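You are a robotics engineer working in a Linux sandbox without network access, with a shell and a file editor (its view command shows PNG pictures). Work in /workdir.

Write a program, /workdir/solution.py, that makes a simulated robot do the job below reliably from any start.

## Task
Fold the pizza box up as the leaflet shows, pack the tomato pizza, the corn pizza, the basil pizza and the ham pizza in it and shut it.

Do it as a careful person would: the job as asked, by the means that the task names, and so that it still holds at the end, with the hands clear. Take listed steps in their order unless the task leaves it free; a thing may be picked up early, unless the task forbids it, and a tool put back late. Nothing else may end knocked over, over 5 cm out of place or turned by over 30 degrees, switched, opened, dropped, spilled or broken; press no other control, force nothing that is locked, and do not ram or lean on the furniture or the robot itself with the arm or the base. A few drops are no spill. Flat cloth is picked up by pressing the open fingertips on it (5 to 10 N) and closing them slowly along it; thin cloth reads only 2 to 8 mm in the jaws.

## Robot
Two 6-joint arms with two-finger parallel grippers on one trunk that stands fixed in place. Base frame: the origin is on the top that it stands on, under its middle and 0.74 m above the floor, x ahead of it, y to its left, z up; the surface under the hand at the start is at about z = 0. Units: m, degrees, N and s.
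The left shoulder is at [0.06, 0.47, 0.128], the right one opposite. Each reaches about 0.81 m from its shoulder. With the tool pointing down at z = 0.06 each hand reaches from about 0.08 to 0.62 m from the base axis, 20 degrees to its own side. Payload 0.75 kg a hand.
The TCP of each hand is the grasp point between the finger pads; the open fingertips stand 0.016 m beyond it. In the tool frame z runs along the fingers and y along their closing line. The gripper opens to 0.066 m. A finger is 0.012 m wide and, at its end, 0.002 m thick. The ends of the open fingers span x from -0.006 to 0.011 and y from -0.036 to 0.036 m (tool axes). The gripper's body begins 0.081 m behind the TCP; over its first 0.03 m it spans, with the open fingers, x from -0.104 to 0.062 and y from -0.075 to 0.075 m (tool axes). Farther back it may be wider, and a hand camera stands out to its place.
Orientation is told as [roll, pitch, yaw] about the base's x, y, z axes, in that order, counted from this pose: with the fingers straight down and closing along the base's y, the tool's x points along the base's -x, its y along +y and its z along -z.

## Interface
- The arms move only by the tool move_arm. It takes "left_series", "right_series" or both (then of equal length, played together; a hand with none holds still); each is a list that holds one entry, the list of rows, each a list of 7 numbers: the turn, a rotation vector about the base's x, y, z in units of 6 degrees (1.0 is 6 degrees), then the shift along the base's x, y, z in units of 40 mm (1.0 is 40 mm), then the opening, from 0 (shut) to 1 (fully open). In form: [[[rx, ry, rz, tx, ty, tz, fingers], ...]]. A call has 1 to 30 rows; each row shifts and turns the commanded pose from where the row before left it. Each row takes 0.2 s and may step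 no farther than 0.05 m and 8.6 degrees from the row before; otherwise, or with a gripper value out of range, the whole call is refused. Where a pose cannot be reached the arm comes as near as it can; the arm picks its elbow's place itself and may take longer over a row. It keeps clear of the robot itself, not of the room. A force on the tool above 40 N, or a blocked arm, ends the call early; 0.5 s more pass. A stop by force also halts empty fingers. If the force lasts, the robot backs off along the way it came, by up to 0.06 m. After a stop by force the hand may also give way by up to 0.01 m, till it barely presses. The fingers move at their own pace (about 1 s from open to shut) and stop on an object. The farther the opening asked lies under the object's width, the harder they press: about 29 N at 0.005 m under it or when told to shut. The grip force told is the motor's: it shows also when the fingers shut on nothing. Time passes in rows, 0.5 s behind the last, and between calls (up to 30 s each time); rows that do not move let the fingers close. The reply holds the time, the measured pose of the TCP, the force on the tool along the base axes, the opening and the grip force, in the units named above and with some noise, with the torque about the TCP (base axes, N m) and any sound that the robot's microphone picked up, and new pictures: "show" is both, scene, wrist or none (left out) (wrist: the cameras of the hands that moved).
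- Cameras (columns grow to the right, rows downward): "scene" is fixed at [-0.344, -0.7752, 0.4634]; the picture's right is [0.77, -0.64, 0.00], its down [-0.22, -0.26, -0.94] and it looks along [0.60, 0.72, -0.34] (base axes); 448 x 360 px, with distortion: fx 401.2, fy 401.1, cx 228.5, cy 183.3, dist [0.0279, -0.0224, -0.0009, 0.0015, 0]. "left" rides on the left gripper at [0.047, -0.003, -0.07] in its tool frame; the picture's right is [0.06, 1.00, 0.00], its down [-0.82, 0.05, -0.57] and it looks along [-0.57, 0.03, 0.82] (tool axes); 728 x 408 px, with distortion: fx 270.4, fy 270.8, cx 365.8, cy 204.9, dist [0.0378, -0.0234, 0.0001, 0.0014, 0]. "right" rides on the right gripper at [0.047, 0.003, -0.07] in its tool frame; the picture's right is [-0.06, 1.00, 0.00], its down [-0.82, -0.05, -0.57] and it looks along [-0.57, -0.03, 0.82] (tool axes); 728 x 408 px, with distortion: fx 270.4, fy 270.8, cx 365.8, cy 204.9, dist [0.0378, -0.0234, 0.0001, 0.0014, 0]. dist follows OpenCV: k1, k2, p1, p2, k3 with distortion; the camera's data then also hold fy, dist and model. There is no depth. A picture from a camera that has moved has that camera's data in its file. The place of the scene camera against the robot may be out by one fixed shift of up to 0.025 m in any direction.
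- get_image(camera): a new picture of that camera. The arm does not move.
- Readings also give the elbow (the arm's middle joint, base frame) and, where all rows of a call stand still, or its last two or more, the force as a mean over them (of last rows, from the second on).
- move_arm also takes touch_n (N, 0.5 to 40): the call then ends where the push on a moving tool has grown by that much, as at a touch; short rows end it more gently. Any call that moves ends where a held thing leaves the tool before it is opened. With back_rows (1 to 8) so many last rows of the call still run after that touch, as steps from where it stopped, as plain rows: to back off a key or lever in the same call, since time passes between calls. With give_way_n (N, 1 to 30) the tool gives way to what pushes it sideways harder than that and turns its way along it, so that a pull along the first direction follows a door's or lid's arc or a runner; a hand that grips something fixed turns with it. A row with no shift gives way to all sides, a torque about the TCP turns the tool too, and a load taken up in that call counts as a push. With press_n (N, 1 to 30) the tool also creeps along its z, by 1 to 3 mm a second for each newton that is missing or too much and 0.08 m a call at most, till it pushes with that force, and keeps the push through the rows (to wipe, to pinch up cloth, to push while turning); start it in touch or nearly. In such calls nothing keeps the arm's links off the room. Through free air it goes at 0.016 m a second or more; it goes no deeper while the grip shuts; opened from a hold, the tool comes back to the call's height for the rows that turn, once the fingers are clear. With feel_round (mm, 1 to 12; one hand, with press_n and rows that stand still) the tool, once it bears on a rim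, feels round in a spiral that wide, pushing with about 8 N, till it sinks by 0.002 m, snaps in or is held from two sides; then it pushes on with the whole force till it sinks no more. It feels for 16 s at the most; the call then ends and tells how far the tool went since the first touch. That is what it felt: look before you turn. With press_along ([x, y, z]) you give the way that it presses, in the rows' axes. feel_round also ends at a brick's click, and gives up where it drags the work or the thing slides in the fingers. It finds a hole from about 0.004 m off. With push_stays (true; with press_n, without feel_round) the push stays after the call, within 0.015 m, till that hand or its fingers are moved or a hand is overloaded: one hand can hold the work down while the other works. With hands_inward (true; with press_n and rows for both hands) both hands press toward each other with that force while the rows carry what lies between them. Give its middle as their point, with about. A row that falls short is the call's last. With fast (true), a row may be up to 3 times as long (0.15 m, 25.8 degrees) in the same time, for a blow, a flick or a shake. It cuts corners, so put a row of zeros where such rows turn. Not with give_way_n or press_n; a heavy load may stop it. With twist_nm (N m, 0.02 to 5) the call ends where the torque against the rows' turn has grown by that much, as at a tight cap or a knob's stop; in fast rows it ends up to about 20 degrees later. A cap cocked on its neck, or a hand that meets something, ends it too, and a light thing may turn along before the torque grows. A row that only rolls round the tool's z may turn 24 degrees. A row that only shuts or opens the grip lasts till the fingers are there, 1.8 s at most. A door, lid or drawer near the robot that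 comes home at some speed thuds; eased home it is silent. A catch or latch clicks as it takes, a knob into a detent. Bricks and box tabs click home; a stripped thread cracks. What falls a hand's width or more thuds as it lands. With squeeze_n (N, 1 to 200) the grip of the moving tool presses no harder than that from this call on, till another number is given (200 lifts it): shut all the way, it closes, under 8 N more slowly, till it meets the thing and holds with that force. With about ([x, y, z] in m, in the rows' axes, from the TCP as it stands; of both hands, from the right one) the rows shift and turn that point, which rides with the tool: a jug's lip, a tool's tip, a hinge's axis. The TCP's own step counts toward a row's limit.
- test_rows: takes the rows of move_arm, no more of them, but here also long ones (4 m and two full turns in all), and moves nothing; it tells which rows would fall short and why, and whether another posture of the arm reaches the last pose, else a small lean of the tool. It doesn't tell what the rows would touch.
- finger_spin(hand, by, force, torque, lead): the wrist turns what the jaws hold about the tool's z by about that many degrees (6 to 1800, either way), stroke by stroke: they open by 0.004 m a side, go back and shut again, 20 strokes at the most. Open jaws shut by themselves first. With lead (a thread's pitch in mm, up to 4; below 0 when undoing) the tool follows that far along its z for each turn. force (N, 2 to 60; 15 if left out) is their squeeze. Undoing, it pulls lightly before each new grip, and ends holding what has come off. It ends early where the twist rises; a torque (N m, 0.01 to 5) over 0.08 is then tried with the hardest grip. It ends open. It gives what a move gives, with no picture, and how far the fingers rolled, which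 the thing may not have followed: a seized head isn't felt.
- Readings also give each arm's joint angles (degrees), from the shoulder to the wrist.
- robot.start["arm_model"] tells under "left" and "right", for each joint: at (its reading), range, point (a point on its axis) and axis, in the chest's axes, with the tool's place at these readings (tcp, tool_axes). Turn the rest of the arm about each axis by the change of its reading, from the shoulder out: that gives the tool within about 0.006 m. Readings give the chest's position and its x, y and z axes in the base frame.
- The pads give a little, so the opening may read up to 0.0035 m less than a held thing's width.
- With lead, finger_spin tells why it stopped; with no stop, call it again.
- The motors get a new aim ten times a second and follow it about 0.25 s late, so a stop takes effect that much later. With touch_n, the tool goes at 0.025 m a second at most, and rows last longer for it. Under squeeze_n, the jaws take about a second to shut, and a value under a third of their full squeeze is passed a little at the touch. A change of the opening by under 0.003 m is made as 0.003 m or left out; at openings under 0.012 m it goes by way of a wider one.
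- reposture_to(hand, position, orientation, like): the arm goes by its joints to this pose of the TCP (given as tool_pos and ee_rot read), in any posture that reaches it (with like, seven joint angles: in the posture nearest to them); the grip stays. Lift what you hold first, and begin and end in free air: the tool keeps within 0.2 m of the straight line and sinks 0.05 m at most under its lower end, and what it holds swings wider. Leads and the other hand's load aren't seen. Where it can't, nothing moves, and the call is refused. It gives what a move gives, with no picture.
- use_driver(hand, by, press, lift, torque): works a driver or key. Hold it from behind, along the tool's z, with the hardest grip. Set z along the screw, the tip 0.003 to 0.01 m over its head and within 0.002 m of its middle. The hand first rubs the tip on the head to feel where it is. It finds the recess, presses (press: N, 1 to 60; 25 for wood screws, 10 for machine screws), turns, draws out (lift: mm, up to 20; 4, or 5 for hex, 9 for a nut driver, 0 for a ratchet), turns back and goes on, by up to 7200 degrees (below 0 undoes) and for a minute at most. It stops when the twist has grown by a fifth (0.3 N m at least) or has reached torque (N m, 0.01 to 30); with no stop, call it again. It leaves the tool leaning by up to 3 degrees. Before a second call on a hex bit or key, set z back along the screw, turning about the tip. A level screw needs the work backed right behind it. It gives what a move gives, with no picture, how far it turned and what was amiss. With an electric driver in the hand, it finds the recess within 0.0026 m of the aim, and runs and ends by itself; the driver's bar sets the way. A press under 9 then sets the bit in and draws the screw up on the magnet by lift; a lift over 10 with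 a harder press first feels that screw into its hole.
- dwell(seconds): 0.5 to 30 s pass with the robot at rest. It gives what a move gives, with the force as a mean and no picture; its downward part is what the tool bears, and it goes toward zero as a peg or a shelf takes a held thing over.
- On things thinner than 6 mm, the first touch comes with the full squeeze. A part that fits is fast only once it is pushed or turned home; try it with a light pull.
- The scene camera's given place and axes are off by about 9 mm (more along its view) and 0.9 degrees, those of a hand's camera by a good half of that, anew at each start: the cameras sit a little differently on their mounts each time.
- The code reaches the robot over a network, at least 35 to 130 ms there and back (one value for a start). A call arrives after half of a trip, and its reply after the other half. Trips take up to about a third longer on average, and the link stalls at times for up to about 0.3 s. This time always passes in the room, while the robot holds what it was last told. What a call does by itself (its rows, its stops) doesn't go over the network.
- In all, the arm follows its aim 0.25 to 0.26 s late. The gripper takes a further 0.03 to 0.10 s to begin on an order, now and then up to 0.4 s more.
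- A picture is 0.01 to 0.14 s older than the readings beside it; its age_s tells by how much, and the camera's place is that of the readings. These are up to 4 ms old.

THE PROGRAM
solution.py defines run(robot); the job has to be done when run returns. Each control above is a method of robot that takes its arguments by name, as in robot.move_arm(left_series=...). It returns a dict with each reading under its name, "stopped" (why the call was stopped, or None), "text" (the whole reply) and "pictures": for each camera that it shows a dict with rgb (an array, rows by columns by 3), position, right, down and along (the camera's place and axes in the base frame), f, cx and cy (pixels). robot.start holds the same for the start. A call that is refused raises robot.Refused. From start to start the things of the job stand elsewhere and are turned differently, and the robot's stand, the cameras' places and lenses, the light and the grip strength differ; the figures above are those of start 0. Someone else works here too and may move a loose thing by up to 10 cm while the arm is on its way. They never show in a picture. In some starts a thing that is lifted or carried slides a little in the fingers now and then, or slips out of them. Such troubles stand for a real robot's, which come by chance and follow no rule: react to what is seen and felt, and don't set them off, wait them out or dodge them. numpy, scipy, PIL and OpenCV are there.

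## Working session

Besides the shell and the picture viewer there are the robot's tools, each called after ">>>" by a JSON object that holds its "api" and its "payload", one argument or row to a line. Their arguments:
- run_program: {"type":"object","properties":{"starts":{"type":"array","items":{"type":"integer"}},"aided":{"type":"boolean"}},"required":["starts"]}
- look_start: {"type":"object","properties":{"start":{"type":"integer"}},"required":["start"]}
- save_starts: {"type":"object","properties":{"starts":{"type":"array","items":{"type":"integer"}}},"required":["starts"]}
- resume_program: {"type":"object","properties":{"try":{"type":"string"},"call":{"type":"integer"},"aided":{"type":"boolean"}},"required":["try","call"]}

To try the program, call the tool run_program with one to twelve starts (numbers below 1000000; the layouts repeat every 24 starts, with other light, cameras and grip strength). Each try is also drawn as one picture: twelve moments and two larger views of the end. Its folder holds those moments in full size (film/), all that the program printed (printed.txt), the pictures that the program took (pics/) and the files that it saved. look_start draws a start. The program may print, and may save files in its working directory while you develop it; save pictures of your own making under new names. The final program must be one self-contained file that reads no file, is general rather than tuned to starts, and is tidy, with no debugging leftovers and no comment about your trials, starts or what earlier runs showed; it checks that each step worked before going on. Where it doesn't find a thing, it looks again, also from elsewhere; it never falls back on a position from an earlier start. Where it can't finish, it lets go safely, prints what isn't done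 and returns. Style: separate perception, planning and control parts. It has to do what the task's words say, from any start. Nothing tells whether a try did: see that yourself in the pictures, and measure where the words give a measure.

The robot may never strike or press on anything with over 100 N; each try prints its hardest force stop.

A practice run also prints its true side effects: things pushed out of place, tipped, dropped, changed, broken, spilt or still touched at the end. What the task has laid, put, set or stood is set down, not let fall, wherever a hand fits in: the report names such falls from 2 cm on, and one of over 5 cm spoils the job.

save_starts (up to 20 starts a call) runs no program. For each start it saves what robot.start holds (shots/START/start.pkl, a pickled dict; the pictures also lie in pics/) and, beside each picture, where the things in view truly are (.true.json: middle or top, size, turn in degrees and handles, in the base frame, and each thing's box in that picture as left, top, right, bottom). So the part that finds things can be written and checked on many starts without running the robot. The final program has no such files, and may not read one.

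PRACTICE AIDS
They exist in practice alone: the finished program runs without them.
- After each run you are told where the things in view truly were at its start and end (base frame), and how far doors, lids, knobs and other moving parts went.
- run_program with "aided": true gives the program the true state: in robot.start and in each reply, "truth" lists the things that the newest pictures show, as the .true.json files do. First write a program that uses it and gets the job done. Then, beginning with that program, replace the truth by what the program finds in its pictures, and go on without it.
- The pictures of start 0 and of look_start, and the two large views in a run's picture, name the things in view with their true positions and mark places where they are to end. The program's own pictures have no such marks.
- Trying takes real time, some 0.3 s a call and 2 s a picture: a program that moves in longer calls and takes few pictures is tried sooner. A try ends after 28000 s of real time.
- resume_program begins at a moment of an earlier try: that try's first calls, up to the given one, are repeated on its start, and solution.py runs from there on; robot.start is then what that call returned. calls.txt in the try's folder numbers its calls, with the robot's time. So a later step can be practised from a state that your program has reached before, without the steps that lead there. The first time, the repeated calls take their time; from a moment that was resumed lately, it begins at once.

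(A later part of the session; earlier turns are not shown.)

>>> {"api": "run_program", "payload": {
  "starts": [148,150,152,153,155,156,157,158,159,160,161,163],
  "aided": true
}}

```text
start 148: the program ran to its end; ended at 1759 s after 740 calls; force stops 0; side effects: none; picture: runs/107_start148/film.png
truly, at the start (base frame, m): pizza box middle [0.194, 0.102, 0.002], turned -3.0 degrees; tomato pizza middle [0.113, -0.199, 0.021], turned -80.0 degrees; pizza box inside top [0.194, 0.103, 0.003], turned -3.0 degrees; corn pizza middle [0.125, -0.293, 0.021], turned 3.0 degrees; basil pizza middle [0.228, -0.28, 0.021], turned 99.0 degrees; ham pizza middle [0.216, -0.186, 0.021], turned -176.0 degrees; pizza box right lid wing middle [0.306, 0.328, 0.002], turned to 0.0 degrees (shut 90.0, open 0.0); pizza box lid flap middle [0.209, 0.437, 0.002], turned to 0.0 degrees (shut 90.0, open 0.0); pizza box lid middle [0.204, 0.33, 0.002], turned to 0.0 degrees (shut 90.0, open 0.0); pizza box right back ear middle [0.31, 0.213, 0.002], turned to 0.0 degrees (shut 90.0, open 0.0); pizza box back wall middle [0.199, 0.218, 0.002], turned to -0.0 degrees (shut 90.0, open 0.0); pizza box left lid wing middle [0.103, 0.338, 0.002], turned to 0.0 degrees (shut 90.0, open 0.0); wooden serving board middle [0.171, -0.239, 0.006], turned -83.0 degrees; pizza box right side middle [0.305, 0.097, 0.002], turned to 0.0 degrees (shut 90.0, open 0.0); pizza box left back ear middle [0.088, 0.223, 0.002], turned to 0.0 degrees (shut 90.0, open 0.0)
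truly, at the end (base frame, m): wooden serving board middle [0.171, -0.239, 0.006], turned -83.0 degrees; pizza box back wall middle [0.192, 0.117, 0.027], turned to 90.0 degrees (shut 90.0, open 0.0); pizza box wall top middle [0.194, -0.064, 0.052], turned to 89.9 degrees (shut 90.0, open 0.0); pizza box front wall middle [0.194, -0.067, 0.027], turned to 89.4 degrees (shut 90.0, open 0.0); pizza box inner wall middle [0.194, -0.06, 0.027], turned to 89.3 degrees (shut 90.0, open 0.0); pizza box lid middle [0.193, 0.03, 0.048], turned to 92.2 degrees (shut 90.0, open 0.0); pizza box right lid wing middle [0.276, 0.028, 0.029], turned to 87.9 degrees (shut 90.0, open 0.0); pizza box right side middle [0.28, 0.026, 0.027], turned to 89.5 degrees (shut 90.0, open 0.0); leaflet middle [0.433, -0.019, 0.133], turned -99.0 degrees; pizza box left lid wing middle [0.111, 0.027, 0.029], turned to 90.5 degrees (shut 90.0, open 0.0); pizza box left side middle [0.107, 0.024, 0.027], turned to 89.5 degrees (shut 90.0, open 0.0)
truly, parts that move: pizza box right lid wing turns from 90 (shut) to 0 (open) degrees: 0 at the start, 0 to 149.4 on the way, 87.9 at the end; pizza box lid flap turns from 90 (shut) to 0 (open) degrees: 0 at the start, 0 to 139 on the way, 88 at the end; pizza box lid turns from 90 (shut) to 0 (open) degrees: 0 at the start, -0.6 to 92.2 on the way, 92.2 at the end; pizza box right back ear turns from 90 (shut) to 0 (open) degrees: 0 at the start, -70.7 to 153.2 on the way, 89.6 at the end; pizza box back wall turns from 90 (shut) to 0 (open) degrees: -0 at the start, -0.3 to 90.5 on the way, 90 at the end; pizza box left lid wing turns from 90 (shut) to 0 (open) degrees: 0 at the start, 0 to 153.5 on the way, 90.5 at the end; pizza box right side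 turns from 90 (shut) to 0 (open) degrees: 0 at the start, 0 to 158.3 on the way, 89.5 at the end; pizza box left back ear turns from 90 (shut) to 0 (open) degrees: 0 at the start, -70.5 to 153.2 on the way, 89.6 at the end
The box is folded, holds the four pizzas and is shut.

start 150: the program ran to its end; ended at 1522 s after 667 calls; force stops 1, the hardest at 40 N; side effects: none; picture: runs/107_start150/film.png
truly, at the start (base frame, m): pizza box middle [0.182, -0.094, 0.002], turned 151.0 degrees; tomato pizza middle [0.156, 0.234, 0.021], turned 128.0 degrees; pizza box inside top [0.181, -0.096, 0.003], turned 151.0 degrees; corn pizza middle [0.101, 0.31, 0.021], turned -149.0 degrees; basil pizza middle [0.017, 0.25, 0.021], turned -53.0 degrees; ham pizza middle [0.071, 0.174, 0.021], turned 32.0 degrees; pizza box left lid wing middle [0.16, -0.346, 0.002], turned to 0.0 degrees (shut 90.0, open 0.0); pizza box left back ear middle [0.224, -0.25, 0.002], turned to 0.0 degrees (shut 90.0, open 0.0); pizza box left side middle [0.28, -0.148, 0.002], turned to 0.0 degrees (shut 90.0, open 0.0); wooden serving board middle [0.086, 0.242, 0.006], turned 125.0 degrees; pizza box lid middle [0.072, -0.295, 0.002], turned to 0.0 degrees (shut 90.0, open 0.0); pizza box back wall middle [0.126, -0.197, 0.002], turned to -0.0 degrees (shut 90.0, open 0.0); pizza box lid flap middle [0.021, -0.389, 0.002], turned to 0.0 degrees (shut 90.0, open 0.0); pizza box inner wall middle [0.265, 0.057, 0.002], turned to 0.0 degrees (shut 90.0, open 0.0)
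truly, at the end (base frame, m): pizza box middle [0.195, -0.014, 0.002], turned 180.0 degrees; tomato pizza middle [0.168, -0.058, 0.012], turned 90.0 degrees; corn pizza middle [0.238, -0.039, 0.012], turned 90.0 degrees; basil pizza middle [0.223, 0.022, 0.012], turned 0.0 degrees; ham pizza middle [0.158, 0.015, 0.012], turned 90.0 degrees; wooden serving board middle [0.086, 0.242, 0.006], turned 125.0 degrees; pizza box left back ear middle [0.253, -0.103, 0.027], turned to 89.5 degrees (shut 90.0, open 0.0); pizza box back wall middle [0.194, -0.106, 0.027], turned to 89.0 degrees (shut 90.0, open 0.0); pizza box wall top middle [0.196, 0.075, 0.052], turned to 90.2 degrees (shut 90.0, open 0.0); pizza box right back ear middle [0.136, -0.102, 0.027], turned to 89.5 degrees (shut 90.0, open 0.0); pizza box front wall middle [0.196, 0.078, 0.027], turned to 89.4 degrees (shut 90.0, open 0.0); pizza box inner wall middle [0.196, 0.071, 0.027], turned to 89.0 degrees (shut 90.0, open 0.0); pizza box lid flap middle [0.196, 0.067, 0.024], turned to 86.9 degrees (shut 90.0, open 0.0); pizza box lid middle [0.195, -0.019, 0.048], turned to 93.1 degrees (shut 90.0, open 0.0); pizza box left lid wing middle [0.278, -0.018, 0.029], turned to 87.9 degrees (shut 90.0, open 0.0); pizza box left side middle [0.282, -0.014, 0.027], turned to 89.5 degrees (shut 90.0, open 0.0)
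truly, parts that move: pizza box left lid wing turns from 90 (shut) to 0 (open) degrees: 0 at the start, 0 to 144.7 on the way, 87.9 at the end; pizza box left back ear turns from 90 (shut) to 0 (open) degrees: 0 at the start, -27.9 to 153.5 on the way, 89.5 at the end; pizza box left side turns from 90 (shut) to 0 (open) degrees: 0 at the start, 0 to 146.7 on the way, 89.5 at the end; pizza box lid turns from 90 (shut) to 0 (open) degrees: 0 at the start, -0.7 to 93.1 on the way, 93.1 at the end; pizza box back wall turns from 90 (shut) to 0 (open) degrees: -0 at the start, -1.3 to 90.5 on the way, 89 at the end; pizza box lid flap turns from 90 (shut) to 0 (open) degrees: 0 at the start, 0 to 139.7 on the way, 86.9 at the end; pizza box inner wall turns from 90 (shut) to 0 (open) degrees: 0 at the start, -0.1 to 141.9 on the way, 89 at the end; pizza box right front ear turns from 90 (shut) to 0 (open) degrees: -0 at the start, -70.4 to 152.8 on the way, 89.6 at the end
The box is folded, holds the four pizzas and is shut.

start 152: the program ran to its end; ended at 1625 s after 721 calls; force stops 0; side effects: none; picture: runs/107_start152/film.png
truly, at the start (base frame, m): pizza box middle [0.188, -0.023, 0.002], turned -176.0 degrees; tomato pizza middle [0.212, 0.225, 0.021], turned 90.0 degrees; pizza box inside top [0.188, -0.025, 0.003], turned -176.0 degrees; corn pizza middle [0.216, 0.319, 0.021], turned 173.0 degrees; basil pizza middle [0.112, 0.324, 0.021], turned -91.0 degrees; ham pizza middle [0.108, 0.23, 0.021], turned -6.0 degrees; pizza box lid flap middle [0.212, -0.358, 0.002], turned to 0.0 degrees (shut 90.0, open 0.0); pizza box left lid wing middle [0.306, -0.247, 0.002], turned to 0.0 degrees (shut 90.0, open 0.0);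 wooden serving board middle [0.162, 0.275, 0.006], turned 87.0 degrees; pizza box lid middle [0.204, -0.251, 0.002], turned to 0.0 degrees (shut 90.0, open 0.0); pizza box inner wall middle [0.175, 0.149, 0.002], turned to 0.0 degrees (shut 90.0, open 0.0); pizza box left back ear middle [0.307, -0.131, 0.002], turned to 0.0 degrees (shut 90.0, open 0.0); pizza box left front ear middle [0.29, 0.102, 0.002], turned to -0.0 degrees (shut 90.0, open 0.0); pizza box right lid wing middle [0.103, -0.262, 0.002], turned to 0.0 degrees (shut 90.0, open 0.0); pizza box wall top middle [0.177, 0.121, 0.002], turned to -0.0 degrees (shut 90.0, open 0.0); pizza box front wall middle [0.179, 0.093, 0.002], turned to -0.0 degrees (shut 90.0, open 0.0)
truly, at the end (base frame, m): pizza box middle [0.19, -0.021, 0.002], turned -179.0 degrees; tomato pizza middle [0.161, -0.065, 0.012], turned 91.0 degrees; corn pizza middle [0.23, -0.048, 0.012], turned 1.0 degrees; basil pizza middle [0.214, 0.019, 0.012], turned -89.0 degrees; ham pizza middle [0.149, 0.007, 0.012], turned 91.0 degrees; wooden serving board middle [0.162, 0.275, 0.006], turned 87.0 degrees; pizza box back wall middle [0.191, -0.114, 0.027], turned to 87.4 degrees (shut 90.0, open 0.0); pizza box left back ear middle [0.25, -0.109, 0.027], turned to 89.4 degrees (shut 90.0, open 0.0); pizza box wall top middle [0.189, 0.067, 0.052], turned to 90.6 degrees (shut 90.0, open 0.0); pizza box right back ear middle [0.132, -0.111, 0.027], turned to 89.4 degrees (shut 90.0, open 0.0); pizza box front wall middle [0.189, 0.07, 0.027], turned to 89.4 degrees (shut 90.0, open 0.0); pizza box lid flap middle [0.189, 0.059, 0.033], turned to 87.7 degrees (shut 90.0, open 0.0); pizza box lid middle [0.19, -0.029, 0.053],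 turned to 91.9 degrees (shut 90.0, open 0.0); pizza box left lid wing middle [0.273, -0.024, 0.033], turned to 87.9 degrees (shut 90.0, open 0.0); pizza box left side middle [0.277, -0.02, 0.027], turned to 89.6 degrees (shut 90.0, open 0.0); pizza box right lid wing middle [0.107, -0.026, 0.033], turned to 88.3 degrees (shut 90.0, open 0.0)
truly, parts that move: pizza box lid flap turns from 90 (shut) to 0 (open) degrees: 0 at the start, 0 to 147.1 on the way, 87.7 at the end; pizza box left lid wing turns from 90 (shut) to 0 (open) degrees: 0 at the start, 0 to 147.1 on the way, 87.9 at the end; pizza box lid turns from 90 (shut) to 0 (open) degrees: 0 at the start, -0.7 to 92.7 on the way, 91.9 at the end; pizza box inner wall turns from 90 (shut) to 0 (open) degrees: 0 at the start, 0 to 144.4 on the way, 88.6 at the end; pizza box left back ear turns from 90 (shut) to 0 (open) degrees: 0 at the start, -64.9 to 153.9 on the way, 89.4 at the end; pizza box left front ear turns from 90 (shut) to 0 (open) degrees: -0 at the start, -64.9 to 153 on the way, 89.6 at the end; pizza box right lid wing turns from 90 (shut) to 0 (open) degrees: 0 at the start, 0 to 150.6 on the way, 88.3 at the end; pizza box wall top turns from 90 (shut) to 0 (open) degrees: -0 at the start, -0.4 to 94.6 on the way, 90.6 at the end
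The box is folded, holds the four pizzas and is shut.

start 153: the program ran to its end; ended at 1789 s after 759 calls; force stops 1, the hardest at 40 N; side effects: none; picture: runs/107_start153/film.png
truly, at the start (base frame, m): pizza box middle [0.211, 0.094, 0.002], turned 5.0 degrees; tomato pizza middle [0.128, -0.196, 0.021], turned -91.0 degrees; pizza box inside top [0.211, 0.096, 0.003], turned 5.0 degrees; corn pizza middle [0.121, -0.29, 0.021], turned -8.0 degrees; basil pizza middle [0.224, -0.298, 0.021], turned 88.0 degrees; ham pizza middle [0.231, -0.204, 0.021], turned 173.0 degrees; pizza box right front ear middle [0.332, -0.014, 0.002], turned to -0.0 degrees (shut 90.0, open 0.0); pizza box front wall middle [0.221, -0.022, 0.002], turned to -0.0 degrees (shut 90.0, open 0.0); pizza box wall top middle [0.223, -0.05, 0.002], turned to -0.0 degrees (shut 90.0, open 0.0); pizza box inner wall middle [0.225, -0.078, 0.002], turned to 0.0 degrees (shut 90.0, open 0.0); leaflet middle [0.453, 0.115, 0.133], turned -86.0 degrees; pizza box right side middle [0.323, 0.103, 0.002], turned to 0.0 degrees (shut 90.0, open 0.0); pizza box left front ear middle [0.11, -0.032, 0.002], turned to -0.0 degrees (shut 90.0, open 0.0); pizza box left side middle [0.1, 0.085, 0.002], turned to 0.0 degrees (shut 90.0, open 0.0); pizza box right back ear middle [0.313, 0.219, 0.002], turned to 0.0 degrees (shut 90.0, open 0.0); pizza box back wall middle [0.202, 0.211, 0.002], turned to -0.0 degrees (shut 90.0, open 0.0)
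truly, at the end (base frame, m): wooden serving board middle [0.176, -0.247, 0.006], turned -94.0 degrees; pizza box back wall middle [0.199, 0.114, 0.027], turned to 89.8 degrees (shut 90.0, open 0.0); pizza box wall top middle [0.201, -0.066, 0.052], turned to 89.9 degrees (shut 90.0, open 0.0); leaflet middle [0.453, 0.115, 0.133], turned -86.0 degrees; pizza box front wall middle [0.201, -0.069, 0.027], turned to 89.4 degrees (shut 90.0, open 0.0); pizza box inner wall middle [0.201, -0.062, 0.027], turned to 89.3 degrees (shut 90.0, open 0.0); pizza box lid middle [0.2, 0.028, 0.048], turned to 92.4 degrees (shut 90.0, open 0.0); pizza box right lid wing middle [0.283, 0.026, 0.029], turned to 87.9 degrees (shut 90.0, open 0.0); pizza box right side middle [0.287, 0.023, 0.027], turned to 89.5 degrees (shut 90.0, open 0.0); pizza box left lid wing middle [0.118, 0.025, 0.029], turned to 89.0 degrees (shut 90.0, open 0.0); pizza box left side middle [0.113, 0.022, 0.027], turned to 89.5 degrees (shut 90.0, open 0.0)
truly, parts that move: pizza box right front ear turns from 90 (shut) to 0 (open) degrees: -0 at the start, -40.3 to 153.2 on the way, 89.6 at the end; pizza box front wall turns from 90 (shut) to 0 (open) degrees: -0 at the start, -0.2 to 90.5 on the way, 89.4 at the end; pizza box wall top turns from 90 (shut) to 0 (open) degrees: -0 at the start, -0.5 to 93.2 on the way, 89.9 at the end; pizza box inner wall turns from 90 (shut) to 0 (open) degrees: 0 at the start, -0.1 to 133.3 on the way, 89.3 at the end; pizza box right side turns from 90 (shut) to 0 (open) degrees: 0 at the start, 0 to 151.5 on the way, 89.5 at the end; pizza box left front ear turns from 90 (shut) to 0 (open) degrees: -0 at the start, -47.5 to 152.3 on the way, 89.6 at the end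; pizza box left side turns from 90 (shut) to 0 (open) degrees: 0 at the start, 0 to 151.5 on the way, 89.5 at the end; pizza box right back ear turns from 90 (shut) to 0 (open) degrees: 0 at the start, -40.8 to 153.5 on the way, 89.8 at the end
The box is folded, holds the four pizzas and is shut.

start 155: the program ran to its end; ended at 1705 s after 729 calls; force stops 3, the hardest at 40 N; side effects: none; picture: runs/107_start155/film.png
truly, at the start (base frame, m): pizza box middle [0.158, -0.061, 0.002], turned -180.0 degrees; tomato pizza middle [0.22, 0.214, 0.021], turned 98.0 degrees; pizza box inside top [0.158, -0.062, 0.003], turned -180.0 degrees; corn pizza middle [0.212, 0.308, 0.021], turned -179.0 degrees; basil pizza middle [0.108, 0.299, 0.021], turned -83.0 degrees; ham pizza middle [0.116, 0.205, 0.021], turned 2.0 degrees; pizza box left front ear middle [0.269, 0.057, 0.002], turned to -0.0 degrees (shut 90.0, open 0.0); pizza box left side middle [0.27, -0.06, 0.002], turned to 0.0 degrees (shut 90.0, open 0.0); pizza box front wall middle [0.158, 0.056, 0.002], turned to -0.0 degrees (shut 90.0, open 0.0); pizza box wall top middle [0.158, 0.084, 0.002], turned to -0.0 degrees (shut 90.0, open 0.0); pizza box inner wall middle [0.158, 0.112, 0.002], turned to 0.0 degrees (shut 90.0, open 0.0); pizza box left back ear middle [0.27, -0.177, 0.002], turned to 0.0 degrees (shut 90.0, open 0.0); pizza box back wall middle [0.159, -0.178, 0.002], turned to -0.0 degrees (shut 90.0, open 0.0); pizza box right front ear middle [0.046, 0.056, 0.002], turned to -0.0 degrees (shut 90.0, open 0.0); pizza box right side middle [0.046, -0.061, 0.002], turned to 0.0 degrees (shut 90.0, open 0.0); wooden serving board middle [0.164, 0.257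, 0.006], turned 95.0 degrees
truly, at the end (base frame, m): pizza box middle [0.193, -0.014, 0.002], turned 179.0 degrees; tomato pizza middle [0.169, -0.055, 0.012], turned 90.0 degrees; corn pizza middle [0.237, -0.044, 0.012], turned 89.0 degrees; basil pizza middle [0.219, 0.024, 0.012], turned -91.0 degrees; ham pizza middle [0.154, 0.014, 0.012], turned 89.0 degrees; wooden serving board middle [0.164, 0.257, 0.006], turned 95.0 degrees; pizza box left back ear middle [0.25, -0.103, 0.027], turned to 89.6 degrees (shut 90.0, open 0.0); pizza box back wall middle [0.192, -0.106, 0.027], turned to 89.3 degrees (shut 90.0, open 0.0); pizza box wall top middle [0.195, 0.075, 0.052], turned to 90.1 degrees (shut 90.0, open 0.0); pizza box right back ear middle [0.133, -0.101, 0.027], turned to 89.6 degrees (shut 90.0, open 0.0); pizza box front wall middle [0.195, 0.078, 0.027], turned to 89.4 degrees (shut 90.0, open 0.0); pizza box inner wall middle [0.195, 0.071, 0.027], turned to 89.1 degrees (shut 90.0, open 0.0); pizza box lid flap middle [0.195, 0.067, 0.024], turned to 87.2 degrees (shut 90.0, open 0.0); pizza box lid middle [0.193, -0.019, 0.048], turned to 92.9 degrees (shut 90.0, open 0.0); pizza box left side middle [0.28, -0.015, 0.027], turned to 89.5 degrees (shut 90.0, open 0.0); pizza box right side middle [0.107, -0.012, 0.027], turned to 89.5 degrees (shut 90.0, open 0.0)
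truly, parts that move: pizza box left front ear turns from 90 (shut) to 0 (open) degrees: -0 at the start, -36.4 to 153.4 on the way, 89.6 at the end; pizza box left side turns from 90 (shut) to 0 (open) degrees: 0 at the start, 0 to 150.5 on the way, 89.5 at the end; pizza box front wall turns from 90 (shut) to 0 (open) degrees: -0 at the start, -0.2 to 90.6 on the way, 89.4 at the end; pizza box wall top turns from 90 (shut) to 0 (open) degrees: -0 at the start, -0.1 to 93.9 on the way, 90.1 at the end; pizza box inner wall turns from 90 (shut) to 0 (open) degrees: 0 at the start, -0.1 to 143.4 on the way, 89.1 at the end; pizza box left back ear turns from 90 (shut) to 0 (open) degrees: 0 at the start, -36.9 to 152.6 on the way, 89.6 at the end; pizza box back wall turns from 90 (shut) to 0 (open) degrees: -0 at the start, -1 to 90.6 on the way, 89.3 at the end; pizza box right front ear turns from 90 (shut) to 0 (open) degrees: -0 at the start, -68.1 to 153.5 on the way, 89.6 at the end
The box is folded, holds the four pizzas and is shut.

start 156: the program ran to its end; ended at 1668 s after 736 calls; force stops 1, the hardest at 41 N; side effects: none; picture: runs/107_start156/film.png
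truly, at the start (base frame, m): pizza box middle [0.195, -0.087, 0.002], turned 160.0 degrees; tomato pizza middle [0.191, 0.211, 0.021], turned 85.0 degrees; pizza box inside top [0.194, -0.088, 0.003], turned 160.0 degrees; corn pizza middle [0.205, 0.304, 0.021], turned 168.0 degrees; basil pizza middle [0.102, 0.318, 0.021], turned -96.0 degrees; ham pizza middle [0.088, 0.225, 0.021], turned -11.0 degrees; pizza box left lid wing middle [0.211, -0.339, 0.002], turned to 0.0 degrees (shut 90.0, open 0.0); pizza box left back ear middle [0.26, -0.234, 0.002], turned to 0.0 degrees (shut 90.0, open 0.0); wooden serving board middle [0.147, 0.264, 0.006], turned 82.0 degrees; pizza box lid middle [0.116, -0.301, 0.002], turned to 0.0 degrees (shut 90.0, open 0.0); pizza box left side middle [0.3, -0.125, 0.002], turned to 0.0 degrees (shut 90.0, open 0.0); pizza box back wall middle [0.155, -0.196, 0.002], turned to -0.0 degrees (shut 90.0, open 0.0)
truly, at the end (base frame, m): pizza box middle [0.191, -0.018, 0.002], turned 180.0 degrees; tomato pizza middle [0.165, -0.062, 0.012], turned 90.0 degrees; pizza box inside top [0.191, -0.02, 0.003], turned 180.0 degrees; corn pizza middle [0.227, -0.046, 0.012], turned -1.0 degrees; basil pizza middle [0.219, 0.024, 0.012], turned -90.0 degrees; ham pizza middle [0.152, 0.01, 0.012], turned 90.0 degrees; wooden serving board middle [0.147, 0.264, 0.006], turned 82.0 degrees; pizza box back wall middle [0.191, -0.11, 0.027], turned to 89.5 degrees (shut 90.0, open 0.0); pizza box wall top middle [0.192, 0.07, 0.052], turned to 89.5 degrees (shut 90.0, open 0.0); pizza box front wall middle [0.192, 0.074, 0.027], turned to 89.4 degrees (shut 90.0, open 0.0); pizza box inner wall middle [0.192, 0.066, 0.027], turned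 to 89.7 degrees (shut 90.0, open 0.0); pizza box lid flap middle [0.192, 0.063, 0.024], turned to 87.5 degrees (shut 90.0, open 0.0); pizza box lid middle [0.191, -0.024, 0.048], turned to 92.7 degrees (shut 90.0, open 0.0); pizza box left lid wing middle [0.274, -0.022, 0.029], turned to 87.9 degrees (shut 90.0, open 0.0); pizza box left side middle [0.278, -0.019, 0.027], turned to 89.5 degrees (shut 90.0, open 0.0); pizza box right lid wing middle [0.109, -0.021, 0.029], turned to 87.9 degrees (shut 90.0, open 0.0)
truly, parts that move: pizza box left lid wing turns from 90 (shut) to 0 (open) degrees: 0 at the start, 0 to 144.5 on the way, 87.9 at the end; pizza box left back ear turns from 90 (shut) to 0 (open) degrees: 0 at the start, -68.3 to 152.3 on the way, 90.6 at the end; pizza box lid turns from 90 (shut) to 0 (open) degrees: 0 at the start, -0.8 to 92.7 on the way, 92.7 at the end; pizza box left side turns from 90 (shut) to 0 (open) degrees: 0 at the start, 0 to 157.5 on the way, 89.5 at the end; pizza box back wall turns from 90 (shut) to 0 (open) degrees: -0 at the start, -1.5 to 90.5 on the way, 89.5 at the end; pizza box inner wall turns from 90 (shut) to 0 (open) degrees: 0 at the start, -0.1 to 140 on the way, 89.7 at the end; pizza box right front ear turns from 90 (shut) to 0 (open) degrees: -0 at the start, -63.7 to 153 on the way, 89.6 at the end; pizza box wall top turns from 90 (shut) to 0 (open) degrees: -0 at the start, -1 to 93.2 on the way, 89.5 at the end
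The box is folded, holds the four pizzas and is shut.

start 157: the program ran to its end; ended at 1714 s after 745 calls; force stops 1, the hardest at 40 N; side effects: none; picture: runs/107_start157/film.png
truly, at the start (base frame, m): pizza box middle [0.181, -0.107, 0.002], turned -174.0 degrees; tomato pizza middle [0.2, 0.217, 0.021], turned 111.0 degrees; pizza box inside top [0.182, -0.109, 0.003], turned -174.0 degrees; corn pizza middle [0.171, 0.307, 0.021], turned -166.0 degrees; basil pizza middle [0.072, 0.274, 0.021], turned -70.0 degrees; ham pizza middle [0.102, 0.185, 0.021], turned 15.0 degrees; pizza box left front ear middle [0.28, 0.021, 0.002], turned to -0.0 degrees (shut 90.0, open 0.0); pizza box left side middle [0.293, -0.096, 0.002], turned to 0.0 degrees (shut 90.0, open 0.0); pizza box front wall middle [0.17, 0.009, 0.002], turned to -0.0 degrees (shut 90.0, open 0.0); pizza box wall top middle [0.167, 0.037, 0.002], turned to -0.0 degrees (shut 90.0, open 0.0); pizza box inner wall middle [0.164, 0.065, 0.002], turned to 0.0 degrees (shut 90.0, open 0.0); pizza box left back ear middle [0.304, -0.211, 0.002], turned to 0.0 degrees (shut 90.0, open 0.0); pizza box right front ear middle [0.059, -0.001, 0.002], turned to -0.0 degrees (shut 90.0, open 0.0); pizza box back wall middle [0.193, -0.223, 0.002], turned to -0.0 degrees (shut 90.0, open 0.0); pizza box right side middle [0.07, -0.118, 0.002], turned to 0.0 degrees (shut 90.0, open 0.0); wooden serving board middle [0.136, 0.246, 0.006], turned 108.0 degrees
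truly, at the end (base frame, m): pizza box middle [0.194, -0.019, 0.002], turned 180.0 degrees; tomato pizza middle [0.164, -0.063, 0.012], turned 90.0 degrees; pizza box inside top [0.194, -0.021, 0.003], turned 180.0 degrees; corn pizza middle [0.23, -0.05, 0.012], turned 89.0 degrees; basil pizza middle [0.219, 0.022, 0.012], turned -90.0 degrees; ham pizza middle [0.154, 0.009, 0.012], turned 90.0 degrees; wooden serving board middle [0.136, 0.246, 0.006], turned 108.0 degrees; pizza box back wall middle [0.194, -0.111, 0.027], turned to 89.7 degrees (shut 90.0, open 0.0); pizza box wall top middle [0.194, 0.07, 0.052], turned to 88.0 degrees (shut 90.0, open 0.0); pizza box front wall middle [0.194, 0.073, 0.027], turned to 89.4 degrees (shut 90.0, open 0.0); pizza box inner wall middle [0.194, 0.066, 0.027], turned to 91.1 degrees (shut 90.0, open 0.0); pizza box lid flap middle [0.194, 0.062, 0.024], turned to 87.7 degrees (shut 90.0, open 0.0); pizza box lid middle [0.194, -0.024, 0.048], turned to 92.5 degrees (shut 90.0, open 0.0); pizza box left side middle [0.281, -0.019, 0.027], turned to 89.5 degrees (shut 90.0, open 0.0); pizza box right side middle [0.107, -0.019, 0.027], turned to 89.5 degrees (shut 90.0, open 0.0)
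truly, parts that move: pizza box left front ear turns from 90 (shut) to 0 (open) degrees: -0 at the start, -70.2 to 152.5 on the way, 89.6 at the end; pizza box left side turns from 90 (shut) to 0 (open) degrees: 0 at the start, 0 to 158.4 on the way, 89.5 at the end; pizza box front wall turns from 90 (shut) to 0 (open) degrees: -0 at the start, -0.2 to 90.7 on the way, 89.4 at the end; pizza box wall top turns from 90 (shut) to 0 (open) degrees: -0 at the start, -1.5 to 91.4 on the way, 88 at the end; pizza box inner wall turns from 90 (shut) to 0 (open) degrees: 0 at the start, -0.1 to 143.3 on the way, 91.1 at the end; pizza box left back ear turns from 90 (shut) to 0 (open) degrees: 0 at the start, -70.1 to 152.4 on the way, 89.6 at the end; pizza box right front ear turns from 90 (shut) to 0 (open) degrees: -0 at the start, -62.1 to 152.6 on the way, 89.6 at the end; pizza box back wall turns from 90 (shut) to 0 (open) degrees: -0 at the start, -0.9 to 90.5 on the way, 89.7 at the end
The box is folded, holds the four pizzas and is shut.

start 158: the program ran to its end; ended at 1636 s after 699 calls; force stops 0; side effects: none; picture: runs/107_start158/film.png
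truly, at the start (base frame, m): pizza box middle [0.166, 0.123, 0.002], turned -1.0 degrees; tomato pizza middle [0.082, -0.191, 0.021], turned -94.0 degrees; pizza box inside top [0.166, 0.125, 0.003], turned -1.0 degrees; corn pizza middle [0.072, -0.284, 0.021], turned -11.0 degrees; basil pizza middle [0.175, -0.296, 0.021], turned 85.0 degrees; ham pizza middle [0.186, -0.203, 0.021], turned 170.0 degrees; pizza box right lid wing middle [0.269, 0.354, 0.002], turned to 0.0 degrees (shut 90.0, open 0.0); pizza box lid flap middle [0.169, 0.458, 0.002], turned to 0.0 degrees (shut 90.0, open 0.0); pizza box lid middle [0.168, 0.351, 0.002], turned to 0.0 degrees (shut 90.0, open 0.0); pizza box right back ear middle [0.278, 0.238, 0.002], turned to 0.0 degrees (shut 90.0, open 0.0); wooden serving board middle [0.129, -0.243, 0.006], turned -97.0 degrees; pizza box back wall middle [0.167, 0.24, 0.002], turned to -0.0 degrees (shut 90.0, open 0.0); leaflet middle [0.489, 0.089, 0.133], turned -89.0 degrees; pizza box left lid wing middle [0.066, 0.356, 0.002], turned to 0.0 degrees (shut 90.0, open 0.0); pizza box right side middle [0.277, 0.122, 0.002], turned to 0.0 degrees (shut 90.0, open 0.0)
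truly, at the end (base frame, m): wooden serving board middle [0.129, -0.243, 0.006], turned -97.0 degrees; pizza box back wall middle [0.191, 0.109, 0.027], turned to 89.4 degrees (shut 90.0, open 0.0); pizza box wall top middle [0.192, -0.071, 0.052], turned to 90.8 degrees (shut 90.0, open 0.0); pizza box front wall middle [0.192, -0.075, 0.027], turned to 89.4 degrees (shut 90.0, open 0.0); pizza box inner wall middle [0.192, -0.067, 0.027], turned to 88.4 degrees (shut 90.0, open 0.0); pizza box lid middle [0.191, 0.023, 0.048], turned to 92.8 degrees (shut 90.0, open 0.0); leaflet middle [0.489, 0.089, 0.133], turned -89.0 degrees; pizza box right lid wing middle [0.274, 0.02, 0.029], turned to 87.9 degrees (shut 90.0, open 0.0); pizza box right side middle [0.278, 0.017, 0.027], turned to 89.5 degrees (shut 90.0, open 0.0); pizza box left lid wing middle [0.109, 0.02, 0.029], turned to 88.6 degrees (shut 90.0, open 0.0); pizza box left side middle [0.105, 0.017, 0.027], turned to 89.5 degrees (shut 90.0, open 0.0)
truly, parts that move: pizza box right lid wing turns from 90 (shut) to 0 (open) degrees: 0 at the start, 0 to 142.7 on the way, 87.9 at the end; pizza box lid flap turns from 90 (shut) to 0 (open) degrees: 0 at the start, 0 to 139.8 on the way, 87.2 at the end; pizza box lid turns from 90 (shut) to 0 (open) degrees: 0 at the start, -0.8 to 92.8 on the way, 92.8 at the end; pizza box right back ear turns from 90 (shut) to 0 (open) degrees: 0 at the start, -35.3 to 152.9 on the way, 89.6 at the end; pizza box back wall turns from 90 (shut) to 0 (open) degrees: -0 at the start, -1.6 to 90.5 on the way, 89.4 at the end; pizza box left lid wing turns from 90 (shut) to 0 (open) degrees: 0 at the start, 0 to 150.8 on the way, 88.6 at the end; pizza box right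 side turns from 90 (shut) to 0 (open) degrees: 0 at the start, 0 to 150 on the way, 89.5 at the end; pizza box left back ear turns from 90 (shut) to 0 (open) degrees: 0 at the start, -68.2 to 153.1 on the way, 89.6 at the end
The box is folded, holds the four pizzas and is shut.

start 159: the program ran to its end; ended at 1708 s after 724 calls; force stops 0; side effects: none; picture: runs/107_start159/film.png
truly, at the start (base frame, m): pizza box middle [0.21, 0.125, 0.002], turned 0.0 degrees; tomato pizza middle [0.146, -0.195, 0.021], turned -76.0 degrees; pizza box inside top [0.21, 0.127, 0.003], turned 0.0 degrees; corn pizza middle [0.164, -0.287, 0.021], turned 7.0 degrees; basil pizza middle [0.266, -0.267, 0.021], turned 103.0 degrees; ham pizza middle [0.248, -0.175, 0.021], turned -172.0 degrees; pizza box right front ear middle [0.321, 0.007, 0.002], turned to -0.0 degrees (shut 90.0, open 0.0); pizza box front wall middle [0.21, 0.008, 0.002], turned to -0.0 degrees (shut 90.0, open 0.0); pizza box wall top middle [0.21, -0.02, 0.002], turned to -0.0 degrees (shut 90.0, open 0.0); leaflet middle [0.472, 0.074, 0.133], turned -88.0 degrees; pizza box inner wall middle [0.21, -0.048, 0.002], turned to 0.0 degrees (shut 90.0, open 0.0); pizza box right side middle [0.322, 0.125, 0.002], turned to 0.0 degrees (shut 90.0, open 0.0); pizza box left front ear middle [0.098, 0.008, 0.002], turned to -0.0 degrees (shut 90.0, open 0.0); pizza box left side middle [0.099, 0.125, 0.002], turned to 0.0 degrees (shut 90.0, open 0.0); wooden serving board middle [0.206, -0.231, 0.006], turned -79.0 degrees; pizza box right back ear middle [0.322, 0.241, 0.002], turned to 0.0 degrees (shut 90.0, open 0.0)
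truly, at the end (base frame, m): wooden serving board middle [0.206, -0.231, 0.006], turned -79.0 degrees; pizza box back wall middle [0.183, 0.112, 0.027], turned to 87.5 degrees (shut 90.0, open 0.0); pizza box wall top middle [0.184, -0.069, 0.052], turned to 88.8 degrees (shut 90.0, open 0.0); pizza box front wall middle [0.184, -0.073, 0.027], turned to 89.4 degrees (shut 90.0, open 0.0); pizza box inner wall middle [0.184, -0.066, 0.027], turned to 90.4 degrees (shut 90.0, open 0.0); pizza box lid flap middle [0.184, -0.061, 0.03], turned to 86.9 degrees (shut 90.0, open 0.0); pizza box lid middle [0.183, 0.026, 0.051], turned to 92.8 degrees (shut 90.0, open 0.0); leaflet middle [0.472, 0.074, 0.133], turned -88.0 degrees; pizza box right lid wing middle [0.265, 0.023, 0.032], turned to 90.5 degrees (shut 90.0, open 0.0); pizza box right side middle [0.27, 0.019, 0.027], turned to 89.5 degrees (shut 90.0, open 0.0); pizza box left lid wing middle [0.101, 0.023, 0.032], turned to 87.9 degrees (shut 90.0, open 0.0); pizza box left side middle [0.097, 0.019, 0.027], turned to 89.5 degrees (shut 90.0, open 0.0)
truly, parts that move: pizza box right front ear turns from 90 (shut) to 0 (open) degrees: -0 at the start, -70.8 to 153.3 on the way, 89.6 at the end; pizza box front wall turns from 90 (shut) to 0 (open) degrees: -0 at the start, -0.2 to 91.1 on the way, 89.4 at the end; pizza box wall top turns from 90 (shut) to 0 (open) degrees: -0 at the start, -0.6 to 92.6 on the way, 88.8 at the end; pizza box inner wall turns from 90 (shut) to 0 (open) degrees: 0 at the start, -0.1 to 140.8 on the way, 90.4 at the end; pizza box right side turns from 90 (shut) to 0 (open) degrees: 0 at the start, 0 to 158.6 on the way, 89.5 at the end; pizza box left front ear turns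 from 90 (shut) to 0 (open) degrees: -0 at the start, -33.3 to 152.7 on the way, 89.6 at the end; pizza box left side turns from 90 (shut) to 0 (open) degrees: 0 at the start, 0 to 148 on the way, 89.5 at the end; pizza box right back ear turns from 90 (shut) to 0 (open) degrees: 0 at the start, -70.7 to 152.5 on the way, 89.4 at the end
The box is folded, holds the four pizzas and is shut.

start 160: the program ran to its end; ended at 1717 s after 773 calls; force stops 4, the hardest at 48 N; side effects: none; picture: runs/107_start160/film.png
truly, at the start (base frame, m): pizza box middle [0.173, 0.124, 0.002], turned -19.0 degrees; tomato pizza middle [0.069, -0.206, 0.021], turned -72.0 degrees; corn pizza middle [0.093, -0.297, 0.021], turned 11.0 degrees; basil pizza middle [0.194, -0.27, 0.021], turned 107.0 degrees; ham pizza middle [0.17, -0.179, 0.021], turned -168.0 degrees; pizza box lid flap middle [0.284, 0.441, 0.002], turned to 0.0 degrees (shut 90.0, open 0.0); pizza box right lid wing middle [0.345, 0.309, 0.002], turned to 0.0 degrees (shut 90.0, open 0.0); pizza box lid middle [0.248, 0.34, 0.002], turned to 0.0 degrees (shut 90.0, open 0.0); pizza box left lid wing middle [0.153, 0.376, 0.002], turned to 0.0 degrees (shut 90.0, open 0.0); pizza box right back ear middle [0.317, 0.197, 0.002], turned to 0.0 degrees (shut 90.0, open 0.0); wooden serving board middle [0.132, -0.238, 0.006], turned -75.0 degrees; leaflet middle [0.445, 0.125, 0.133], turned -102.0 degrees; pizza box back wall middle [0.212, 0.234, 0.002], turned to -0.0 degrees (shut 90.0, open 0.0); pizza box left back ear middle [0.106, 0.271, 0.002], turned to 0.0 degrees (shut 90.0, open 0.0)
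truly, at the end (base frame, m): wooden serving board middle [0.132, -0.238, 0.006], turned -75.0 degrees; pizza box back wall middle [0.197, 0.108, 0.027], turned to 89.6 degrees (shut 90.0, open 0.0); leaflet middle [0.447, 0.124, 0.133], turned -102.0 degrees; pizza box wall top middle [0.196, -0.073, 0.052], turned to 90.8 degrees (shut 90.0, open 0.0); pizza box front wall middle [0.196, -0.076, 0.027], turned to 89.4 degrees (shut 90.0, open 0.0); pizza box inner wall middle [0.196, -0.069, 0.027], turned to 88.4 degrees (shut 90.0, open 0.0); pizza box lid middle [0.197, 0.021, 0.048], turned to 92.6 degrees (shut 90.0, open 0.0); pizza box right lid wing middle [0.279, 0.018, 0.029], turned to 87.9 degrees (shut 90.0, open 0.0); pizza box right side middle [0.283, 0.015, 0.027], turned to 89.5 degrees (shut 90.0, open 0.0); pizza box left lid wing middle [0.114, 0.019, 0.029], turned to 88.3 degrees (shut 90.0, open 0.0); pizza box left side middle [0.11, 0.016, 0.027], turned to 89.5 degrees (shut 90.0, open 0.0)
truly, parts that move: pizza box lid flap turns from 90 (shut) to 0 (open) degrees: 0 at the start, 0 to 143.5 on the way, 87.5 at the end; pizza box right lid wing turns from 90 (shut) to 0 (open) degrees: 0 at the start, 0 to 152.3 on the way, 87.9 at the end; pizza box lid turns from 90 (shut) to 0 (open) degrees: 0 at the start, -0.8 to 92.6 on the way, 92.6 at the end; pizza box left lid wing turns from 90 (shut) to 0 (open) degrees: 0 at the start, 0 to 149.3 on the way, 88.3 at the end; pizza box right back ear turns from 90 (shut) to 0 (open) degrees: 0 at the start, -31.2 to 152.4 on the way, 90 at the end; pizza box back wall turns from 90 (shut) to 0 (open) degrees: -0 at the start, -0.8 to 90.5 on the way, 89.6 at the end; pizza box left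 back ear turns from 90 (shut) to 0 (open) degrees: 0 at the start, -58.1 to 153.6 on the way, 90.2 at the end; pizza box left side turns from 90 (shut) to 0 (open) degrees: 0 at the start, 0 to 154.7 on the way, 89.5 at the end
The box is folded, holds the four pizzas and is shut.

start 161: the program ran to its end; ended at 1761 s after 776 calls; force stops 1, the hardest at 40 N; side effects: none; picture: runs/107_start161/film.png
truly, at the start (base frame, m): pizza box middle [0.158, 0.129, 0.002], turned -9.0 degrees; tomato pizza middle [0.147, -0.221, 0.021], turned -63.0 degrees; corn pizza middle [0.185, -0.307, 0.021], turned 20.0 degrees; basil pizza middle [0.28, -0.265, 0.021], turned 116.0 degrees; ham pizza middle [0.243, -0.179, 0.021], turned -159.0 degrees; wooden serving board middle [0.214, -0.243, 0.006], turned -66.0 degrees; leaflet middle [0.436, 0.24, 0.133], turned -92.0 degrees; pizza box right lid wing middle [0.293, 0.343, 0.002], turned to 0.0 degrees (shut 90.0, open 0.0); pizza box lid flap middle [0.208, 0.46, 0.002], turned to 0.0 degrees (shut 90.0, open 0.0); pizza box lid middle [0.192, 0.355, 0.002], turned to 0.0 degrees (shut 90.0, open 0.0); pizza box right back ear middle [0.286, 0.227, 0.002], turned to 0.0 degrees (shut 90.0, open 0.0); pizza box back wall middle [0.176, 0.244, 0.002], turned to -0.0 degrees (shut 90.0, open 0.0); pizza box left lid wing middle [0.093, 0.373, 0.002], turned to 0.0 degrees (shut 90.0, open 0.0); pizza box inner wall middle [0.132, -0.042, 0.002], turned to 0.0 degrees (shut 90.0, open 0.0); pizza box right front ear middle [0.251, -0.004, 0.002], turned to -0.0 degrees (shut 90.0, open 0.0); pizza box wall top middle [0.136, -0.015, 0.002], turned to -0.0 degrees (shut 90.0, open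 0.0)
truly, at the end (base frame, m): wooden serving board middle [0.214, -0.243, 0.006], turned -66.0 degrees; leaflet middle [0.44, 0.24, 0.133], turned -93.0 degrees; pizza box back wall middle [0.194, 0.114, 0.027], turned to 87.5 degrees (shut 90.0, open 0.0); pizza box wall top middle [0.194, -0.068, 0.052], turned to 91.0 degrees (shut 90.0, open 0.0); pizza box front wall middle [0.194, -0.071, 0.027], turned to 89.4 degrees (shut 90.0, open 0.0); pizza box inner wall middle [0.194, -0.064, 0.027], turned to 88.2 degrees (shut 90.0, open 0.0); pizza box lid flap middle [0.194, -0.059, 0.032], turned to 87.3 degrees (shut 90.0, open 0.0); pizza box lid middle [0.194, 0.028, 0.052], turned to 92.3 degrees (shut 90.0, open 0.0); pizza box right lid wing middle [0.276, 0.025, 0.032], turned to 88.4 degrees (shut 90.0, open 0.0); pizza box right side middle [0.28, 0.021, 0.027], turned to 89.5 degrees (shut 90.0, open 0.0); pizza box left lid wing middle [0.112, 0.025, 0.032], turned to 91.4 degrees (shut 90.0, open 0.0); pizza box left side middle [0.107, 0.021, 0.027], turned to 89.5 degrees (shut 90.0, open 0.0)
truly, parts that move: pizza box right lid wing turns from 90 (shut) to 0 (open) degrees: 0 at the start, 0 to 151 on the way, 88.4 at the end; pizza box lid flap turns from 90 (shut) to 0 (open) degrees: 0 at the start, 0 to 144.7 on the way, 87.3 at the end; pizza box lid turns from 90 (shut) to 0 (open) degrees: 0 at the start, -0.8 to 92.5 on the way, 92.3 at the end; pizza box right back ear turns from 90 (shut) to 0 (open) degrees: 0 at the start, -41.6 to 152.8 on the way, 89.6 at the end; pizza box back wall turns from 90 (shut) to 0 (open) degrees: -0 at the start, -0.8 to 90.5 on the way, 87.5 at the end; pizza box left lid wing turns from 90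 (shut) to 0 (open) degrees: 0 at the start, 0 to 154.1 on the way, 91.4 at the end; pizza box inner wall turns from 90 (shut) to 0 (open) degrees: 0 at the start, -0.1 to 132 on the way, 88.2 at the end; pizza box right front ear turns from 90 (shut) to 0 (open) degrees: -0 at the start, -41.2 to 152.6 on the way, 89.6 at the end
The box is folded, holds the four pizzas and is shut.

start 163: the program ran to its end; ended at 1624 s after 700 calls; force stops 0; side effects: none; picture: runs/107_start163/film.png
truly, at the start (base frame, m): pizza box middle [0.186, -0.108, 0.002], turned -177.0 degrees; tomato pizza middle [0.101, 0.175, 0.021], turned 89.0 degrees; pizza box inside top [0.186, -0.11, 0.003], turned -177.0 degrees; corn pizza middle [0.108, 0.269, 0.021], turned 172.0 degrees; basil pizza middle [0.004, 0.276, 0.021], turned -92.0 degrees; ham pizza middle [-0.003, 0.183, 0.021], turned -7.0 degrees; pizza box left lid wing middle [0.3, -0.334, 0.002], turned to 0.0 degrees (shut 90.0, open 0.0); pizza box lid flap middle [0.205, -0.443, 0.002], turned to 0.0 degrees (shut 90.0, open 0.0); pizza box lid middle [0.199, -0.336, 0.002], turned to 0.0 degrees (shut 90.0, open 0.0); pizza box left back ear middle [0.304, -0.218, 0.002], turned to 0.0 degrees (shut 90.0, open 0.0); pizza box back wall middle [0.192, -0.225, 0.002], turned to -0.0 degrees (shut 90.0, open 0.0); pizza box right lid wing middle [0.097, -0.345, 0.002], turned to 0.0 degrees (shut 90.0, open 0.0); wooden serving board middle [0.052, 0.226, 0.006], turned 86.0 degrees; pizza box left side middle [0.297, -0.102, 0.002], turned to 0.0 degrees (shut 90.0, open 0.0); pizza box right back ear middle [0.081, -0.231, 0.002], turned to 0.0 degrees (shut 90.0, open 0.0);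 pizza box inner wall middle [0.176, 0.064, 0.002], turned to 0.0 degrees (shut 90.0, open 0.0)
truly, at the end (base frame, m): pizza box middle [0.194, -0.014, 0.002], turned 180.0 degrees; tomato pizza middle [0.168, -0.061, 0.012], turned 90.0 degrees; corn pizza middle [0.236, -0.042, 0.012], turned 90.0 degrees; basil pizza middle [0.223, 0.024, 0.012], turned -90.0 degrees; ham pizza middle [0.158, 0.013, 0.012], turned -180.0 degrees; wooden serving board middle [0.052, 0.226, 0.006], turned 86.0 degrees; pizza box left back ear middle [0.253, -0.103, 0.027], turned to 89.4 degrees (shut 90.0, open 0.0); pizza box back wall middle [0.194, -0.107, 0.027], turned to 87.5 degrees (shut 90.0, open 0.0); pizza box wall top middle [0.195, 0.075, 0.052], turned to 88.2 degrees (shut 90.0, open 0.0); pizza box right back ear middle [0.135, -0.102, 0.027], turned to 89.5 degrees (shut 90.0, open 0.0); pizza box front wall middle [0.195, 0.078, 0.027], turned to 89.4 degrees (shut 90.0, open 0.0); pizza box inner wall middle [0.195, 0.071, 0.027], turned to 91.0 degrees (shut 90.0, open 0.0); pizza box lid flap middle [0.195, 0.066, 0.03], turned to 86.9 degrees (shut 90.0, open 0.0); pizza box lid middle [0.194, -0.021, 0.051], turned to 92.7 degrees (shut 90.0, open 0.0); pizza box left lid wing middle [0.277, -0.018, 0.032], turned to 88.6 degrees (shut 90.0, open 0.0); pizza box left side middle [0.281, -0.014, 0.027], turned to 89.5 degrees (shut 90.0, open 0.0)
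truly, parts that move: pizza box left lid wing turns from 90 (shut) to 0 (open) degrees: 0 at the start, 0 to 152 on the way, 88.6 at the end; pizza box lid flap turns from 90 (shut) to 0 (open) degrees: 0 at the start, 0 to 137.4 on the way, 86.9 at the end; pizza box lid turns from 90 (shut) to 0 (open) degrees: 0 at the start, -0.9 to 92.8 on the way, 92.7 at the end; pizza box left back ear turns from 90 (shut) to 0 (open) degrees: 0 at the start, -28.3 to 153.2 on the way, 89.4 at the end; pizza box back wall turns from 90 (shut) to 0 (open) degrees: -0 at the start, -0.7 to 90.5 on the way, 87.5 at the end; pizza box right lid wing turns from 90 (shut) to 0 (open) degrees: 0 at the start, 0 to 150.6 on the way, 87.9 at the end; pizza box left side turns from 90 (shut) to 0 (open) degrees: 0 at the start, 0 to 148.3 on the way, 89.5 at the end; pizza box right back ear turns from 90 (shut) to 0 (open) degrees: 0 at the start, -70.2 to 152.3 on the way, 89.5 at the end
The box is folded, holds the four pizzas and is shut.
```

```bash
cd /workdir; for d in runs/107_*; do echo "== ${d##*/}"; grep -E "^##|stopped in|FAIL|rate|None|holds|TILT|blocked" $d/log.txt | awk '/^##/{st=$2; next} {print "#" st, $0}' | sed -e 's/(the readings are from after the stop)//; s/the force on the tool passed its limit//' | awk '/rate/{r=r" "$1":"$4; next} {print substr($0,1,170)} END{print r}'; done
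```

```text
== 107_start148
 #4:156 #4:120 #9:166 #9:0
== 107_start150
#6   [call 437] stops so far: 1, the hardest at 40 N | stopped in row 9 (right hand):  at 40 N 
 #4:107 #4:65 #9:183 #9:51
== 107_start152
 #4:128 #4:27 #9:196 #9:-17
== 107_start153
#6   [call 483] stops so far: 1, the hardest at 40 N | stopped in row 19 (left hand):  at 40 N 
 #4:159 #4:126 #9:168 #9:-17
== 107_start155
#1   [call 50] stops so far: 1, the hardest at 40 N | stopped in row 15 (right hand):  at 40 N 
#6   [call 450] stops so far: 2, the hardest at 40 N | stopped in row 15 (right hand):  at 40 N 
#6   [call 499] stops so far: 3, the hardest at 40 N | stopped in row 9 (right hand):  at 40 N 
 #4:102 #4:79 #9:169 #9:110
== 107_start156
#6   [call 396] stops so far: 1, the hardest at 41 N | stopped in row 10 (right hand):  at 41 N 
 #4:152 #4:115 #9:198 #9:1
== 107_start157
#1   [call 51] stops so far: 1, the hardest at 40 N | stopped in row 24 (right hand):  at 40 N 
#1  look 9 c67 L FAIL [ 187 -106] -7 err [ 2 -2  0] -0 nw=26/35 nfe=0/2 
 #4:131 #4:101 #9:180 #9:24
== 107_start158
 #4:153 #4:113 #9:159 #9:-8
== 107_start159
 #4:128 #4:116 #9:137 #9:16
== 107_start160
#1   [call 78] stops so far: 1, the hardest at 40 N | stopped in row 6 (left hand):  at 40 N 
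#1   [call 133] stops so far: 2, the hardest at 40 N | stopped in row 21 (left hand):  at 40 N 
#3  look 29 c251 L FAIL [195 115] 1 err [ 3 13  0] -2 iw=15/19 nw=85 nfe=90 fw=86 ffe=90/87 
#3  look 32 c269 L FAIL [195 131] 0 err [ 4 -3  0] -1 iw=30/33 nw=85 nfe=88 fw=86 ffe=88/84 
#6   [call 419] stops so far: 3, the hardest at 41 N | stopped in row 15 (left hand):  at 41 N 
#6   [call 544] stops so far: 4, the hardest at 48 N | stopped in row 9 (left hand):  at 48 N 
 #4:111 #4:76 #9:141 #9:1
== 107_start161
#1   [call 66] stops so far: 1, the hardest at 40 N | stopped in row 2 (left hand):  at 40 N 
#3  look 31 c265 L FAIL [196 109] 0 err [2 6 0] -1 iw=15/20 nw=87 nfe=90 fw=85/90 ffe=90 fbe=-19 
 #4:174 #4:160 #9:169 #9:-4
== 107_start163
 #4:144 #4:118 #9:182 #9:21
```

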